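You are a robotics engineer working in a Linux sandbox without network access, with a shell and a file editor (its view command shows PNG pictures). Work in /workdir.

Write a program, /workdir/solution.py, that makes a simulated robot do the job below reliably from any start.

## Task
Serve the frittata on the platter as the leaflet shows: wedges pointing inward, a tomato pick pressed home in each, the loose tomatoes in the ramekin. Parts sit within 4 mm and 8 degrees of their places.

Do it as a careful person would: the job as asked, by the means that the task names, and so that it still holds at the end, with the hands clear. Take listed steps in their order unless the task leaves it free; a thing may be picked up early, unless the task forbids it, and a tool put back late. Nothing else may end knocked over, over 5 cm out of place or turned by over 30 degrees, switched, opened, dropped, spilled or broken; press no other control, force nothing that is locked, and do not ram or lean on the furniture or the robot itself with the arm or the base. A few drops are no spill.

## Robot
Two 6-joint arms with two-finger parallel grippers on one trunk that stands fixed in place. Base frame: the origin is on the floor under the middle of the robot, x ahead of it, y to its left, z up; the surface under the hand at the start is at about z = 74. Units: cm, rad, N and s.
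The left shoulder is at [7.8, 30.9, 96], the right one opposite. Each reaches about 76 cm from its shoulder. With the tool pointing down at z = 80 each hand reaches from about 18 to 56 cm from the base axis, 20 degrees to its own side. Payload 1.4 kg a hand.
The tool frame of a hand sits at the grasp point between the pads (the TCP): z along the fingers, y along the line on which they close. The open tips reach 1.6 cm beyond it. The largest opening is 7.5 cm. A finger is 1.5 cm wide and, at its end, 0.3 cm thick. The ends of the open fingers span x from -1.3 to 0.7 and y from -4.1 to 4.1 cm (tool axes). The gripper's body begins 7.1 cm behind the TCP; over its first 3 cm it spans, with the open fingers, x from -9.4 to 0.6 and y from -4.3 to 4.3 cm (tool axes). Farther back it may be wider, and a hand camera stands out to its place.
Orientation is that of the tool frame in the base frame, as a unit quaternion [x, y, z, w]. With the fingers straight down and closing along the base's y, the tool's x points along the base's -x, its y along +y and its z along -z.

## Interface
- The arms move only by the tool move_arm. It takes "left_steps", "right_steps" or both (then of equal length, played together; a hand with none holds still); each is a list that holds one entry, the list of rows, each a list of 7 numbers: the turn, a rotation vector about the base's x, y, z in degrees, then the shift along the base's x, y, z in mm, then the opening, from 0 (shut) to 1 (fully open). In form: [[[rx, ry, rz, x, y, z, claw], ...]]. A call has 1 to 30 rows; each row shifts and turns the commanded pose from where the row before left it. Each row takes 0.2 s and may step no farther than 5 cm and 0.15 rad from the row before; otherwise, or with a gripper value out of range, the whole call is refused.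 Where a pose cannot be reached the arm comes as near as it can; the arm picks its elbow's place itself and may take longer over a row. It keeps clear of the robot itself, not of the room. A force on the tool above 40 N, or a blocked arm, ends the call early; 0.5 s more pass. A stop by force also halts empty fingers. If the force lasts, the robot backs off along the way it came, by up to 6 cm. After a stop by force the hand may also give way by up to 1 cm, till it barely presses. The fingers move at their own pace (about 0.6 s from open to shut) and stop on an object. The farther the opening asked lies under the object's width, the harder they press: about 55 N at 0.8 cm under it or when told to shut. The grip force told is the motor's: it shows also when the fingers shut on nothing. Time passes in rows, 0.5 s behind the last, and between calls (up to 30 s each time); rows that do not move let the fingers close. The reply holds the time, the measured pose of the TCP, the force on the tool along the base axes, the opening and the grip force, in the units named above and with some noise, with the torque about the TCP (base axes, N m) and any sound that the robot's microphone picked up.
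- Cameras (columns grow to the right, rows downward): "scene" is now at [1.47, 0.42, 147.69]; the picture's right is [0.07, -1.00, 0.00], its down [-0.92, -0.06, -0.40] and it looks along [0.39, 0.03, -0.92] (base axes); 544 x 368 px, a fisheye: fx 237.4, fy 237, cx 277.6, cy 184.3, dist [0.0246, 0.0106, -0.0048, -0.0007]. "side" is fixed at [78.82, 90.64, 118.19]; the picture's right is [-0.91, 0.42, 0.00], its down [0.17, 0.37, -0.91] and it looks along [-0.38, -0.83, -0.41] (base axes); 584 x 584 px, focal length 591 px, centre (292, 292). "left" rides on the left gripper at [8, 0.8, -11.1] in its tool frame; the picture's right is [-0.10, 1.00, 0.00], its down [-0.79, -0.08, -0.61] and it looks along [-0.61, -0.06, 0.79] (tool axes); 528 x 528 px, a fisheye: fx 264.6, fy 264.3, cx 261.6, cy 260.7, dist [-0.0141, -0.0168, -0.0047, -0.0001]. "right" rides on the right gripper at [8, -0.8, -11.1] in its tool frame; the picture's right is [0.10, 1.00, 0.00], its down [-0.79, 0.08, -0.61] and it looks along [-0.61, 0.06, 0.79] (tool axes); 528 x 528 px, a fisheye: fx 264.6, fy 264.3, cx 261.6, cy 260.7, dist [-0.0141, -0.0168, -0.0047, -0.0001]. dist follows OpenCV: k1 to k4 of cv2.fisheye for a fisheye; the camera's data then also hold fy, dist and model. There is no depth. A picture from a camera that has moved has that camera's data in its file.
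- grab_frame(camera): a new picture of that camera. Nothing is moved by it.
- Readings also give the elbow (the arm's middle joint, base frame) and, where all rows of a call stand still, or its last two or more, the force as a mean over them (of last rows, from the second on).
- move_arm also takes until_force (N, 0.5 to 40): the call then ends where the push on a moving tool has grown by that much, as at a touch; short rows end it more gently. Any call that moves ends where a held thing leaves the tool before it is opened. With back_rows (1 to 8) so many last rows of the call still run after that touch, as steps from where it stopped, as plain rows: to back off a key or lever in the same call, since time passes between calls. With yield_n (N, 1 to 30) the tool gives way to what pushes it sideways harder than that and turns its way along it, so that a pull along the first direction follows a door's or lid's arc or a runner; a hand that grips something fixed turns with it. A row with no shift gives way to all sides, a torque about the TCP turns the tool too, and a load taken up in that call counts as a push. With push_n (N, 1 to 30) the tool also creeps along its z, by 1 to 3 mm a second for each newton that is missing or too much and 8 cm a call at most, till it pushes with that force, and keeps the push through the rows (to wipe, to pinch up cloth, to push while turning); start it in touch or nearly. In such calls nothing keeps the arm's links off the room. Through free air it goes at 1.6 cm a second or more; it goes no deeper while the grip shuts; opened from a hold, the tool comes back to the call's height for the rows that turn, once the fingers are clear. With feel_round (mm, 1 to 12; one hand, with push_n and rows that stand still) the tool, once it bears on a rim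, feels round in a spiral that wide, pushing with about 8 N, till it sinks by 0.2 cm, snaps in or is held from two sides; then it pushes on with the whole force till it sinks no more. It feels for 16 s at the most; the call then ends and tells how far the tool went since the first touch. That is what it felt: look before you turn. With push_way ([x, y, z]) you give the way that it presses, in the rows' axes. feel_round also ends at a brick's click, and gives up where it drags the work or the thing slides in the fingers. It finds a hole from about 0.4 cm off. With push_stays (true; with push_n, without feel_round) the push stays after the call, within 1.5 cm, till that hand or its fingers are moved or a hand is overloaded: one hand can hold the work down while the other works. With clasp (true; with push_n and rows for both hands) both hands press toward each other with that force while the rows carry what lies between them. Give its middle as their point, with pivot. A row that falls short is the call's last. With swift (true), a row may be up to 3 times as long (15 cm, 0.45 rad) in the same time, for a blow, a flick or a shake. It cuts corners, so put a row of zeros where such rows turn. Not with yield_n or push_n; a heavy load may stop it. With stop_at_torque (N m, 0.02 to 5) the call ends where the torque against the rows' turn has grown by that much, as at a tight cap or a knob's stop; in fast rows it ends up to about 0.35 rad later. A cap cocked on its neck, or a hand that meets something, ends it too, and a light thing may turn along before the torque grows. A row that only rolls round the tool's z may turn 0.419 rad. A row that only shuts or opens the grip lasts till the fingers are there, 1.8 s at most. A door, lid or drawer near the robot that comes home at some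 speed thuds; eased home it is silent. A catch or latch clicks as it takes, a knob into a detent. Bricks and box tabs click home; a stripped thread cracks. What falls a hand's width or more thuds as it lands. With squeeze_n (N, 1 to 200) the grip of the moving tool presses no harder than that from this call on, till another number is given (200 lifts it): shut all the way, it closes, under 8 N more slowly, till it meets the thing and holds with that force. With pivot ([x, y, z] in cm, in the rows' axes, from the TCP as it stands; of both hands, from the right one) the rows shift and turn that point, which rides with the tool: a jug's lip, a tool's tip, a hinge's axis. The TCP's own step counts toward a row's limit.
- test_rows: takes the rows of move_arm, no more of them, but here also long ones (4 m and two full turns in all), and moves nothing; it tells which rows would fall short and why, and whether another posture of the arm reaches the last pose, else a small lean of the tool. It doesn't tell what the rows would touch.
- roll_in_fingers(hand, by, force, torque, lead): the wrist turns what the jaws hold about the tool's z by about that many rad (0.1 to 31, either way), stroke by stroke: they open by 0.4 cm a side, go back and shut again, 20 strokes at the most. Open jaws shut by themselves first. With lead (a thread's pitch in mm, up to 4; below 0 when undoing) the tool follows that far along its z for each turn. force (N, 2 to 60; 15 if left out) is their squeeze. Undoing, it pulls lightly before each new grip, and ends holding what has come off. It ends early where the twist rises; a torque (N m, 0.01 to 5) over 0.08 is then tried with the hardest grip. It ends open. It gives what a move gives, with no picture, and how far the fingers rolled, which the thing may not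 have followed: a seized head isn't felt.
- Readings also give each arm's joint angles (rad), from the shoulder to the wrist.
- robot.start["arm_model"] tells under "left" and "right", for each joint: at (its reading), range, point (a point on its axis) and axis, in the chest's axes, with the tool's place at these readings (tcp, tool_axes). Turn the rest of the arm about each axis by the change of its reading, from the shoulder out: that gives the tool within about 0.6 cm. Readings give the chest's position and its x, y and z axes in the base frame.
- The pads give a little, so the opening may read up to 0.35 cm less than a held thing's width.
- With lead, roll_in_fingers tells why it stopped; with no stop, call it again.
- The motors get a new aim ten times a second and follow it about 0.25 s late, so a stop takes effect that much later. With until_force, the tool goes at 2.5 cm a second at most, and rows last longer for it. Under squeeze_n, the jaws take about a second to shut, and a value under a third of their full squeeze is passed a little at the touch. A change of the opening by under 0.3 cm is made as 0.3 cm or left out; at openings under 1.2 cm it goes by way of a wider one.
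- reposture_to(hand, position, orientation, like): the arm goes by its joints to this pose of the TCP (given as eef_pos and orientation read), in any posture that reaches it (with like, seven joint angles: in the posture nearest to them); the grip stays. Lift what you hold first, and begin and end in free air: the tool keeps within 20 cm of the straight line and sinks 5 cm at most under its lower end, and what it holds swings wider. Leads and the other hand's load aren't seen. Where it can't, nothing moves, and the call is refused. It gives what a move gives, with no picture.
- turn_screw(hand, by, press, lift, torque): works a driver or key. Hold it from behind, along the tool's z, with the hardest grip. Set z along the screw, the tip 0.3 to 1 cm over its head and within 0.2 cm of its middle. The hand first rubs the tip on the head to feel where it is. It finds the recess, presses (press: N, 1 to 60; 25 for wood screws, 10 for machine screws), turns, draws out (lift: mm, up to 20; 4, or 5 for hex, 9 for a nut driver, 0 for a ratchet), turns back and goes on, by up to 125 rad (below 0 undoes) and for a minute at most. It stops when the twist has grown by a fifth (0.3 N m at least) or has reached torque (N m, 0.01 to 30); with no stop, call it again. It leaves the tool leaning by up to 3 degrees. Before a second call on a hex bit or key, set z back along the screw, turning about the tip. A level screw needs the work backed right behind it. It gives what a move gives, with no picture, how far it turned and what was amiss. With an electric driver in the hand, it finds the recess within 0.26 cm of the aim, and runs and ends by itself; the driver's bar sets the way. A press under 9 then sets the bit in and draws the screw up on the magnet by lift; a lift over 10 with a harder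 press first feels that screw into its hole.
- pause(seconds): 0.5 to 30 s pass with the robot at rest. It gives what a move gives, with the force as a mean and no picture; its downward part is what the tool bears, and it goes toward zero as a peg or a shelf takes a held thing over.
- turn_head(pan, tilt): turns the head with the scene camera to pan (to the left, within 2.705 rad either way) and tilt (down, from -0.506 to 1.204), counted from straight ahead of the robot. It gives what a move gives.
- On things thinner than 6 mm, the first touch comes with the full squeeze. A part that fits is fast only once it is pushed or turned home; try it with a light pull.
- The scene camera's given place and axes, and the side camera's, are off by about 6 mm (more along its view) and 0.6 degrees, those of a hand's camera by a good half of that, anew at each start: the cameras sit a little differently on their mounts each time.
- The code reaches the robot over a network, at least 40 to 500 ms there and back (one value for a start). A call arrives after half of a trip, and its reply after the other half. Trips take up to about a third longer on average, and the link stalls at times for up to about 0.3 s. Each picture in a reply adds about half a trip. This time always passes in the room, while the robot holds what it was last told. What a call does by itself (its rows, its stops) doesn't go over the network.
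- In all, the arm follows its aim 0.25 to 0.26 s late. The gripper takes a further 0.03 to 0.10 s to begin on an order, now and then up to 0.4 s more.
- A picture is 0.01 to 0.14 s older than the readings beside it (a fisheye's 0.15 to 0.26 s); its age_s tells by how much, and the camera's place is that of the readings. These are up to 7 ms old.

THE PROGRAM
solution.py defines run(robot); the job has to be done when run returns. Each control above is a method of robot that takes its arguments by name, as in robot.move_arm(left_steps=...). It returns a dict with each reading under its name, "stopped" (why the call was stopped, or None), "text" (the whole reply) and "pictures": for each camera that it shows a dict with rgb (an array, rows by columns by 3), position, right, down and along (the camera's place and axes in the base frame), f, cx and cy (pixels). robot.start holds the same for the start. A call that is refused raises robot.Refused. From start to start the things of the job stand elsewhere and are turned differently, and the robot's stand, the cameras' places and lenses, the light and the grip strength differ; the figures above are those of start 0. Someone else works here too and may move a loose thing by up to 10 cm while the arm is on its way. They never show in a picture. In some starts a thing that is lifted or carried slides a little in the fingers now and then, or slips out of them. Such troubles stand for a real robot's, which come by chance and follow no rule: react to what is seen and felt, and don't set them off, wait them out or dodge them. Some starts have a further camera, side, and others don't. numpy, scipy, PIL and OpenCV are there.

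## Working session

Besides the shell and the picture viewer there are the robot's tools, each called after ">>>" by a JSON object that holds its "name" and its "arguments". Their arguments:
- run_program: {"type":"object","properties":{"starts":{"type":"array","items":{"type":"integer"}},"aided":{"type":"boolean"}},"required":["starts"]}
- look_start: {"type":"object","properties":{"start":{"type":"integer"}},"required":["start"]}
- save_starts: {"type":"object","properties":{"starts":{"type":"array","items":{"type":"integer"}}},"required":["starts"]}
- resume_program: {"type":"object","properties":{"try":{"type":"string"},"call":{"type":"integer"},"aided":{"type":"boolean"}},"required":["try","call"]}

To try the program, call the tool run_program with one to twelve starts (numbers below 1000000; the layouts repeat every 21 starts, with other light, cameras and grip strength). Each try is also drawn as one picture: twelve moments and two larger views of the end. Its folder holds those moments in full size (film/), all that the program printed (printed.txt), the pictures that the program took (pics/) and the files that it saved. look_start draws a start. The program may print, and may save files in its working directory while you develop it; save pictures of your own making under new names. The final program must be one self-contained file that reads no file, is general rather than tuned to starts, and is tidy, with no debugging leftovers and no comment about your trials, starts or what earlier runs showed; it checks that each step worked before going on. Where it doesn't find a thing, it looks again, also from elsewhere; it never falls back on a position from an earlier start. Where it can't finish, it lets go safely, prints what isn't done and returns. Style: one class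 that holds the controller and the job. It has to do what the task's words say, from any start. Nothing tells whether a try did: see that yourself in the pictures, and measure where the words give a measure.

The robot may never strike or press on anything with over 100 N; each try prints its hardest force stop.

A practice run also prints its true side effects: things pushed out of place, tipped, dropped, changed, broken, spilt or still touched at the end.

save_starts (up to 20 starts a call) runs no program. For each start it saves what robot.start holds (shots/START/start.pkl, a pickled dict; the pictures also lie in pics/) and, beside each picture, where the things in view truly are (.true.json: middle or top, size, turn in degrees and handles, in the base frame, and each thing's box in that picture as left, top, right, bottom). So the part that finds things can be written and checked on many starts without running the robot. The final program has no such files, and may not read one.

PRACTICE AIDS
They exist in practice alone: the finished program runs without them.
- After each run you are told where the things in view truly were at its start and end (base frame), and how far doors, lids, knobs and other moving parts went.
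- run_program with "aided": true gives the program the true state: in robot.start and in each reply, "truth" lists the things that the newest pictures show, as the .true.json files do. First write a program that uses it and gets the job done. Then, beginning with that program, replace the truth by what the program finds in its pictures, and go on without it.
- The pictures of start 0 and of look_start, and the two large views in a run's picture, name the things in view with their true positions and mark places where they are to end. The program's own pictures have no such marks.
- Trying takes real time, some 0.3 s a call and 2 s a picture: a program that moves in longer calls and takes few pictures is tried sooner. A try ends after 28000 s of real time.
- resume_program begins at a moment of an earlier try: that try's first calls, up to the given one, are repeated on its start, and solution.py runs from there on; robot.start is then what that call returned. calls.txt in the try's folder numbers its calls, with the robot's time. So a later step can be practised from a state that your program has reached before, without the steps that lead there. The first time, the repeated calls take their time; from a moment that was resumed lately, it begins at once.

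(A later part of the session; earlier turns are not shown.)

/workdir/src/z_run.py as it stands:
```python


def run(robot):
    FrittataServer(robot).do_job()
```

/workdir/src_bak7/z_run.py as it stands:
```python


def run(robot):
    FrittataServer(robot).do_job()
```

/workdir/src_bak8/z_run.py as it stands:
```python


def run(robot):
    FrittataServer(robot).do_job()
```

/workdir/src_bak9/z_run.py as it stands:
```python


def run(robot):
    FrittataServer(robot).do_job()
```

View /workdir/v/a.png

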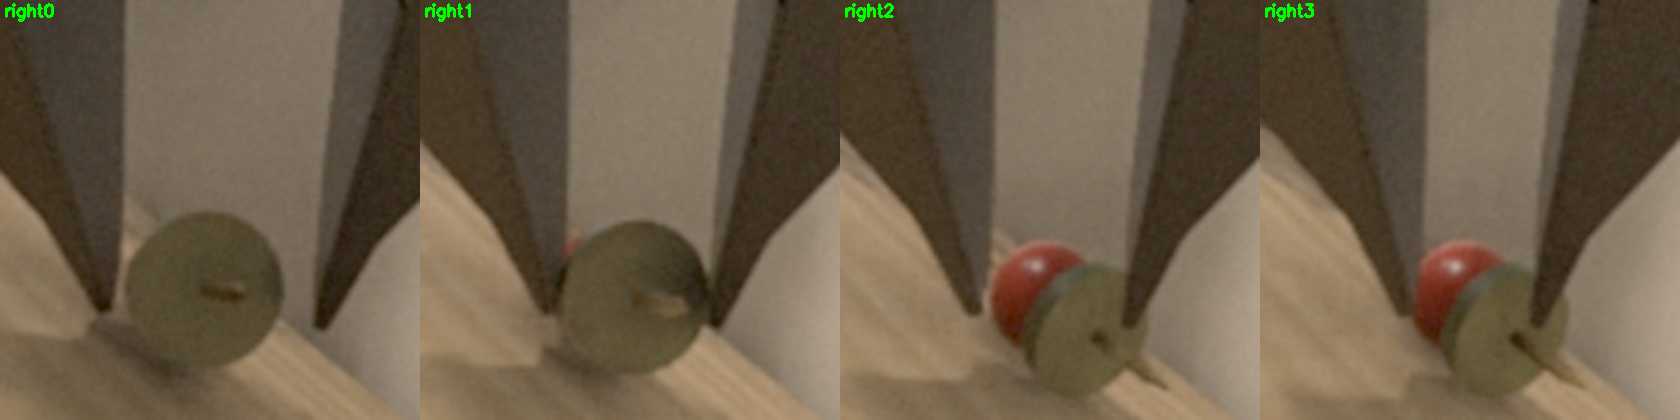

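```bash
cd /workdir; grep -h -B2 -A3 "held thing left" runs/0[34]*/dbg.txt | sed 's/slack \[[^]]*\]//; s/  */ /g' | cut -c1-150 | head -120; grep -B3 -A3 "50.6)\|51.2)" runs/04*/dbg.txt | sed 's/slack \[[^]]*\]//; s/  */ /g' | cut -c1-170
```

```text
[72 182s] settle r 4 [-0.15 -0.2 -0.28]
[74 185s] fingers 0.0 [(0.44, 31.5)]
 TEXT 81 stopped in row 12 (right hand): the held thing left the tool; the commanded pose is now the measured one
[83 219s] fingers 2.0 [(2.0, 0.1)]
[85 222s] obs r | platter [42.06 0.4 73.99] 0.0 d[0. 0. 0. 0. 0. 0.] m0.04/77 true [46.6, 0.0, 74.8] -91.0/0
[85 222s] PRINT trying again: the platter is not where it was
--
[72 211s] settle r 3 [ 0.04 -0. -0.24]
[74 213s] fingers 0.0 [(0.44, 32.0)]
 TEXT 78 stopped in row 10 (right hand): the held thing left the tool; the commanded pose is now the measured one
[80 227s] fingers 2.0 [(2.0, 0.2)]
[82 230s] obs r | platter [52.62 0.83 74. ] -1.8 d[ 0.07 -0.04 -1.66 -1.31 -0.37 0.02] m0.99/77 true [52.6, 0.4, 74.8] -92.0/0
[82 230s] PRINT trying again: the hand is not on the rim
--
[249 630s] release [47.95 -4.61 76.09] -40.3 gap 5.6 cost 0.1
[251 633s] obs l | platter [41.02 1.26 73.99] -10.3 d[0. 0. 0. 0. 0. 0.] m0.86/44 true [41.2, 0.9, 74.8] -93.0/0 | HELD [1.03 0.3 0.68] at [48.62 -5.2
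 TEXT 253 stopped in row 6 (left hand): the held thing left the tool; the commanded pose is now the measured one
[253 638s] PRINT trying again: stopped in row 6 (left hand): the held thing left the tool; the commanded pose is now the measured one
[253 638s] STEP 11
[253 638s] RECOVER
[254 640s] fingers 5.0 [(5.0, 0.1)]
--
[271 687s] release [47.95 -4.61 76.09] -40.3 gap 5.6 cost 0.5
[271 687s] PARK
 TEXT 273 stopped in row 16 (left hand): the held thing left the tool; the commanded pose is now the measured one
[273 696s] PRINT trying again: stopped in row 16 (left hand): the held thing left the tool; the commanded pose is now the measured one
[273 696s] STEP 12
[273 696s] RECOVER
[274 697s] fingers 3.1 [(3.12, 0.0)]
--
[329 847s] SET_DOWN
[329 847s] release [47.87 -4.72 76.1 ] -40.3 gap 5.2 cost 4.1
 TEXT 330 stopped in row 12 (left hand): the held thing left the tool; the commanded pose is now the measured one
[330 851s] PRINT trying again: stopped in row 12 (left hand): the held thing left the tool; the commanded pose is now the measured one
[330 851s] STEP 15
[330 851s] RECOVER
[331 852s] fingers 2.4 [(2.36, 0.0)]
--
[373 977s] SET_DOWN
[373 977s] release [33. 48. 75.27] -41.3 gap 5.5 cost 1.1
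 TEXT 374 stopped in row 6 (left hand): the held thing left the tool; the commanded pose is now the measured one
[374 981s] PRINT trying again: stopped in row 6 (left hand): the held thing left the tool; the commanded pose is now the measured one
[374 981s] STEP 18
[374 981s] RECOVER
[375 982s] fingers 2.0 [(2.0, 0.1)]
--
[443 1190s] SET_DOWN
[443 1190s] release [33. 48. 75.27] 129.7 gap 5.3 cost 1.2
 TEXT 444 stopped in row 5 (left hand): the held thing left the tool; the commanded pose is now the measured one
[444 1193s] PRINT trying again: stopped in row 5 (left hand): the held thing left the tool; the commanded pose is now the measured one
[444 1193s] STEP 19
[444 1193s] RECOVER
[445 1194s] fingers 1.8 [(1.8, 0.1)]
--
[495 1346s] release [46.85 -7.23 76.06] -42.5 gap 5.6 cost 1.6
[495 1346s] PARK
 TEXT 498 stopped in row 12 (left hand): the held thing left the tool; the commanded pose is now the measured one
[498 1362s] PRINT trying again: stopped in row 12 (left hand): the held thing left the tool; the commanded pose is now the measured one
[498 1362s] STEP 23
[498 1362s] RECOVER
[499 1363s] fingers 5.0 [(4.96, 0.3)]
--
[116 288s] settle l 4 [-0.15 0.23 -0.29]
[118 290s] fingers 0.0 [(0.44, 30.2)]
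 TEXT 122 stopped in row 8 (left hand): the held thing left the tool; the commanded pose is now the measured one
[124 302s] fingers 2.0 [(2.0, 0.0)]
[126 305s] obs l | platter [53.67 1.4 74. ] 0.1 d[ 0.03 0.02 0.38 -0.61 0.11 0. ] m1.00/91 true [53.5, 1.0, 74.8] -90.0/0
[126 305s] PRINT trying again: the hand is not on the rim
--
[90 250s] settle r 2 [ 0.04 -0.04 -0.21]
[92 253s] fingers 0.0 [(0.4, 31.0)]
 TEXT 96 stopped in row 10 (right hand): the held thing left the tool; the commanded pose is now the measured one
[98 266s] fingers 2.0 [(2.0, 0.1)]
[100 269s] obs r | platter [52.68 0.99 74. ] -2.3 d[ 0.07 -0.06 -1.72 -1.14 -0.28 0.02] m1.00/81 true [52.6, 0.5, 74.8] -92.0/0
[100 269s] PRINT trying again: the hand is not on the rim
--
[106 287s] settle r 2 [ 0.07 -0.03 -0.19]
[108 290s] fingers 0.0 [(0.42, 31.4)]
 TEXT 113 stopped in row 7 (right hand): the held thing left the tool; the commanded pose is now the measured one
[115 305s] fingers 2.0 [(2.0, 0.1)]
[117 308s] obs r | platter [46.9 0.29 74. ] -4.3 d[ 0.05 -0.05 -1.86 -0.37 -0.59 0.02] m1.00/81 true [46.9, -0.3, 74.8] -94.0/0
[117 308s] PRINT trying again: the hand is not on the rim
--
[83 241s] SET_DOWN
[83 241s] release [27. 24. 76.61] 71.2 gap 4.1 cost 9.9
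 TEXT 84 stopped in row 24 (left hand): the held thing left the tool; the commanded pose is now the measured one
[84 247s] PRINT trying again: stopped in row 24 (left hand): the held thing left the tool; the commanded pose is now the measured one
[84 247s] STEP 2 {'ramekin': 0, 'tomato': 0, 'wedge': 0, 'pick': 0} 0 real 216
[84 247s] RECOVER
[84 247s] SEEK
--
[72 194s] SET_DOWN
[72 194s] release [33. 50. 75.27] 126.8 gap 5.4 cost 0.8
 TEXT 73 stopped in row 20 (left hand): the held thing left the tool; the commanded pose is now the measured one
[73 199s] PRINT trying again: stopped in row 20 (left hand): the held thing left the tool; the commanded pose is now the measured one
[73 199s] STEP 2 {'ramekin': 0, 'tomato': 0, 'wedge': 0, 'pick': 0} 0 real 259
[73 199s] RECOVER
[74 200s] fingers 3.3 [(3.31, 0.1)]
--
[108 289s] settle r 4 [ 0.2 0.16 -0.42]
[110 292s] fingers 0.0 [(0.38, 28.3)]
 TEXT 116 stopped in row 10 (right hand): the held thing left the tool; the commanded pose is now the measured one
[118 310s] fingers 2.0 [(2.01, 0.1)]
[120 312s] obs r | platter [49.97 0.11 74. ] -2.7 d[ 0.02 -0.01 -2.47 -1.41 -0.52 0.01] m1.00/74 true [50.0, 0.2, 74.8] -93.0/0
[120 312s] PRINT trying again: the hand is not on the rim
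--
[439 1037s] SET_DOWN
[439 1037s] release [34.83 5.04 76.09] 148.9 gap 4.8 cost 3.2
 TEXT 440 stopped in row 17 (left hand): the held thing left the tool; the commanded pose is now the measured one
[440 1041s] PRINT trying again: stopped in row 17 (left hand): the held thing left the tool; the commanded pose is now the measured one
[440 1041s] STEP 20 {'ramekin': 1, 'tomato': 4, 'wedge': 5, 'pick': 0} 0 real 1261
[440 1041s] RECOVER
[441 1042s] fingers 3.1 [(3.12, 0.2)]
--
[453 1068s] fingers 0.0 [(3.42, 6.1)]
[454 1068s] obs l | wedge [40.4 36.45 75.27] 127.4 d[-0.02 -0.02 0.31 0.09 0.06 -0.03] m0.88/90 true [40.1, 36.5, 75.3] 127.0/0
 TEXT 455 stopped in row 6 (left hand): the held thing left the tool; the commanded pose is now the measured one
[455 1071s] PRINT trying again: stopped in row 6 (left hand): the held thing left the tool; the commanded pose is now the measured one
[455 1071s] STEP 21 {'ramekin': 1, 'tomato': 4, 'wedge': 5, 'pick': 0} 0 real 1291
[455 1071s] RECOVER
runs/043_start9/dbg.txt-[1458 3739s] obs r | pick [ 60.24 -30.52 75.19] -167.4 d[ 0.75 -5.57 2.92 0.01 0.07 0.01] m0.91/55 true [60.6, -30.6, 75.2] 89.0/105
runs/043_start9/dbg.txt-[1460 3744s] settle r 2 [0.1 0.09 0.36]
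runs/043_start9/dbg.txt-[1462 3750s] settle r 2 [ 0.04 -0.01 0.13]
runs/043_start9/dbg.txt:[1463 3752s] fingers 0.17 (0.12, 51.2)
runs/043_start9/dbg.txt-[1464 3752s] obs r | pick [ 60.24 -30.52 75.19] -167.4 d[0. 0. 0. 0. 0. 0.] m0.00/0 true [60.7, -30.6, 75.1] 56.0/104
runs/043_start9/dbg.txt-[1465 3755s] line lack [0.19 0.12 0.06] [-0.6, 0.3, -0.6]
runs/043_start9/dbg.txt-[1465 3755s] LAY_ASIDE
--
runs/045_start34/dbg.txt-[51 163s] settle r 1 [ 0.12 -0.13 0.04]
runs/045_start34/dbg.txt-[52 166s] settle r 1 [-0.05 0.01 -0.05]
runs/045_start34/dbg.txt- TEXT 53 stopped in row 1 (right hand): the held thing left the tool; the commanded pose is now the measured one
runs/045_start34/dbg.txt:[53 168s] fingers 0.36 (0.36, 50.6)
runs/045_start34/dbg.txt-[55 169s] fingers 0.00 21 (0.4, 21.6)
runs/045_start34/dbg.txt-[56 169s] obs r | ramekin [ 67.06 -22.7 74. ] 0.0 d[ 0. 0.01 -0. 0. -0.18 0. ] m0.72/68 true [67.0, -22.8, 75.7] -94.0/1
runs/045_start34/dbg.txt-[57 173s] LAY_ASIDE
```

```bash
cd /workdir; tail -5 runs/043_start9/printed.txt | cut -c1-300; cat > solution.py <<'E'
import numpy as np
def run(robot):
    def f(gap, sq):
        r = robot.move_arm(right_steps=[[[0,0,0,0,0,0,gap/7.5]]], squeeze_n=sq); return r['right_finger_gap'], r['clock']
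    rng=np.random.default_rng(0)
    for sq in (200,12,200,12):
        out=[]; ts=[]
        for w,spare in ((2.3,.9),(2.3,1.7),(2.3,.8),(5,1.4),(5,2.3),(2.62,.9),(0.4,2.2),(3.6,1.4)):
            g,t0=f(w+spare+rng.uniform(-.03,.03),sq); step=g-w+.03; o=g-round(step,1)+.02; g,t=f(o,sq); g2,_=f(g-.28,sq); out.append('%.2f/%.2f'%(g-o,g2-g)); ts.append(t-t0)
        print(sq,*out,'%.1f'%np.mean(ts))
E
```

```text
trying again: the pick is not where it was
trying again: the wedge is not where it was
trying again: the pick is not where it was
the frittata is served
calls 1597 [1, 4, 6] 6 real 4197
```

>>> {"name": "run_program", "arguments": {"starts": [35,13], "aided": true}}

```text
start 35: the program ran to its end; ended at 138 s after 96 calls; force stops 0; side effects: none; picture: runs/048_start35/film.png
truly, at the start (base frame, cm): serving platter middle [56.5, -4.0, 74.8], turned -90.0 degrees; salad ramekin middle [65.9, -27.2, 75.7], turned -92.0 degrees; salad tomato middle [58.6, -40.3, 75.2], turned 179.0 degrees; salad tomato middle [25.7, -38.7, 75.2], turned 178.0 degrees; salad tomato middle [27.9, -25.3, 75.2], turned -99.0 degrees; salad tomato middle [36.7, -18.5, 75.2], turned 8.0 degrees; frittata wedge middle [38.8, 37.8, 75.4], turned 21.0 degrees; frittata wedge middle [50.4, 37.0, 76.5], turned 105.0 degrees; frittata wedge middle [39.4, 19.0, 75.7], turned -73.0 degrees; frittata wedge middle [61.0, 43.3, 75.3], turned -97.0 degrees; frittata wedge middle [52.6, 26.0, 76.5], turned 27.0 degrees; frittata wedge middle [68.5, 14.2, 75.7], turned -149.0 degrees; tomato pick middle [43.6, -29.5, 75.8], turned 71.0 degrees; tomato pick middle [56.0, -46.6, 75.2], turned -156.0 degrees; tomato pick middle [40.0, -41.9, 75.2], turned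 -81.0 degrees; tomato pick middle [63.7, -36.4, 75.2], turned -172.0 degrees
truly, at the end (base frame, cm): serving platter middle [56.5, -4.0, 74.8], turned -90.0 degrees; salad ramekin middle [65.9, -27.2, 75.7], turned -92.0 degrees; salad tomato middle [58.6, -40.3, 75.2], turned 179.0 degrees; salad tomato middle [25.7, -38.7, 75.2], turned 178.0 degrees; salad tomato middle [27.9, -25.3, 75.2], turned -99.0 degrees; salad tomato middle [36.7, -18.5, 75.2], turned 8.0 degrees; frittata wedge middle [38.8, 37.8, 75.4], turned 21.0 degrees; frittata wedge middle [50.4, 37.0, 76.5], turned 105.0 degrees; frittata wedge middle [39.4, 19.0, 75.7], turned -73.0 degrees; frittata wedge middle [61.0, 43.3, 75.3], turned -97.0 degrees; frittata wedge middle [52.6, 26.0, 76.5], turned 27.0 degrees; frittata wedge middle [68.5, 14.2, 75.7], turned -149.0 degrees; tomato pick middle [43.6, -29.5, 75.8], turned 71.0 degrees; tomato pick middle [56.0, -46.6, 75.2], turned -156.0 degrees; tomato pick middle [40.0, -41.9, 75.2], turned -81.0 degrees; tomato pick middle [63.7, -36.4, 75.2], turned -172.0 degrees
200 -0.02/-0.28 -0.04/-0.28 -0.02/-0.28 -0.02/-0.28 -0.02/-0.32 -0.04/-0.28 0.02/-0.32 -0.02/-0.28 1.3
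12 -0.02/-0.28 -0.08/-0.28 -0.04/-0.40 0.10/-0.40 0.08/-0.40 0.22/-0.32 -0.04/-0.36 0.18/-0.28 1.8
200 -0.00/-0.32 0.00/-0.32 -0.02/-0.32 0.02/-0.32 -0.02/-0.28 0.00/-0.32 0.08/-0.36 -0.04/-0.32 1.2
12 0.08/-0.40 0.20/-0.28 0.00/-0.40 0.00/-0.40 -0.02/-0.40 0.04/-0.40 0.14/-0.32 0.22/-0.32 1.7

start 13: the program ran to its end; ended at 125 s after 96 calls; force stops 0; side effects: none; picture: runs/048_start13/film.png
truly, at the start (base frame, cm): serving platter middle [56.5, 1.0, 74.8], turned -90.0 degrees; salad ramekin middle [67.0, -22.5, 75.7], turned -90.0 degrees; salad tomato middle [32.6, -25.6, 75.2], turned 88.0 degrees; salad tomato middle [35.2, -17.2, 75.2], turned 16.0 degrees; salad tomato middle [38.9, -28.2, 75.2], turned -42.0 degrees; salad tomato middle [66.3, -32.6, 75.2], turned -107.0 degrees; frittata wedge middle [63.1, 47.5, 75.3], turned -91.0 degrees; frittata wedge middle [47.4, 31.9, 76.5], turned -166.0 degrees; frittata wedge middle [47.2, 22.0, 76.5], turned 0.0 degrees; frittata wedge middle [54.8, 44.7, 76.0], turned -68.0 degrees; frittata wedge middle [60.4, 30.0, 76.5], turned 180.0 degrees; frittata wedge middle [34.7, 18.5, 75.3], turned 22.0 degrees; tomato pick middle [49.0, -16.7, 75.2], turned 46.0 degrees; tomato pick middle [78.8, -30.1, 75.2], turned 36.0 degrees; tomato pick middle [53.1, -43.3, 75.2], turned 27.0 degrees; tomato pick middle [63.7, -39.4, 75.2], turned 139.0 degrees
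truly, at the end (base frame, cm): serving platter middle [56.5, 1.0, 74.8], turned -90.0 degrees; salad ramekin middle [67.0, -22.5, 75.7], turned -90.0 degrees; salad tomato middle [32.6, -25.6, 75.2], turned 88.0 degrees; salad tomato middle [35.2, -17.2, 75.2], turned 16.0 degrees; salad tomato middle [38.9, -28.2, 75.2], turned -42.0 degrees; salad tomato middle [66.3, -32.6, 75.2], turned -107.0 degrees; frittata wedge middle [63.1, 47.5, 75.3], turned -91.0 degrees; frittata wedge middle [47.4, 31.9, 76.5], turned -166.0 degrees; frittata wedge middle [47.2, 22.0, 76.5], turned 0.0 degrees; frittata wedge middle [54.8, 44.7, 76.0], turned -68.0 degrees; frittata wedge middle [60.4, 30.0, 76.5], turned 180.0 degrees; frittata wedge middle [34.7, 18.5, 75.3], turned 22.0 degrees; tomato pick middle [49.0, -16.7, 75.2], turned 46.0 degrees; tomato pick middle [78.8, -30.1, 75.2], turned 36.0 degrees; tomato pick middle [53.1, -43.3, 75.2], turned 27.0 degrees; tomato pick middle [63.7, -39.4, 75.2], turned 139.0 degrees
200 -0.03/-0.29 -0.01/-0.29 -0.01/-0.29 -0.03/-0.28 -0.03/-0.28 -0.02/-0.29 -0.01/-0.40 -0.02/-0.29 1.2
12 0.08/-0.29 0.20/-0.29 -0.02/-0.32 0.19/-0.29 0.04/-0.28 0.08/-0.28 0.02/-0.40 -0.09/-0.33 1.7
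200 -0.02/-0.28 -0.02/-0.32 -0.02/-0.32 -0.02/-0.29 -0.02/-0.29 -0.02/-0.32 -0.05/-0.36 -0.02/-0.32 1.2
12 0.11/-0.32 0.20/-0.32 0.20/-0.32 0.15/-0.28 0.15/-0.28 0.21/-0.28 0.20/-0.26 -0.09/-0.33 1.8
```

```bash
cd /workdir; ls; wc -l src/*; cat mk.sh; cat dev/cfg.json; ls runs | tail -12
```

```text
dev
lg.sh
mk.sh
ov.py
pics
rs.sh
runs
sh.py
shots
solution.py
src
src_bak1
src_bak2
src_bak3
src_bak4
src_bak5
src_bak6
src_bak7
src_bak8
src_bak9
start0
sub.py
tl.py
v
   420 src/a_geometry.py
   263 src/b_views.py
   282 src/b_wfind.py
    90 src/c_room.py
   427 src/d_plan.py
   213 src/e_motion.py
   162 src/f_look.py
   227 src/g_handle.py
   213 src/h_job.py
     4 src/z_run.py
  2301 total
#!/bin/bash
# mk.sh [wrapper]: builds lib.py (no run) and solution.py
cd /workdir; cat src/[a-y]_*.py > dev/lib.py
if [ -n "$1" ]; then cat dev/lib.py dev/wrap_$1.py > solution.py; else cat dev/lib.py src/z_run.py > solution.py; fi
python -c "import ast;ast.parse(open('solution.py').read())"; wc -l solution.py
{"steps":70,"fails":10,"script":"/workdir/dev/s47.py"}
044_start14
044_start6
045_start13
045_start27
045_start34
045_start35
045_start55
045_start6
046_start35
047_start13
048_start13
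048_start35
```

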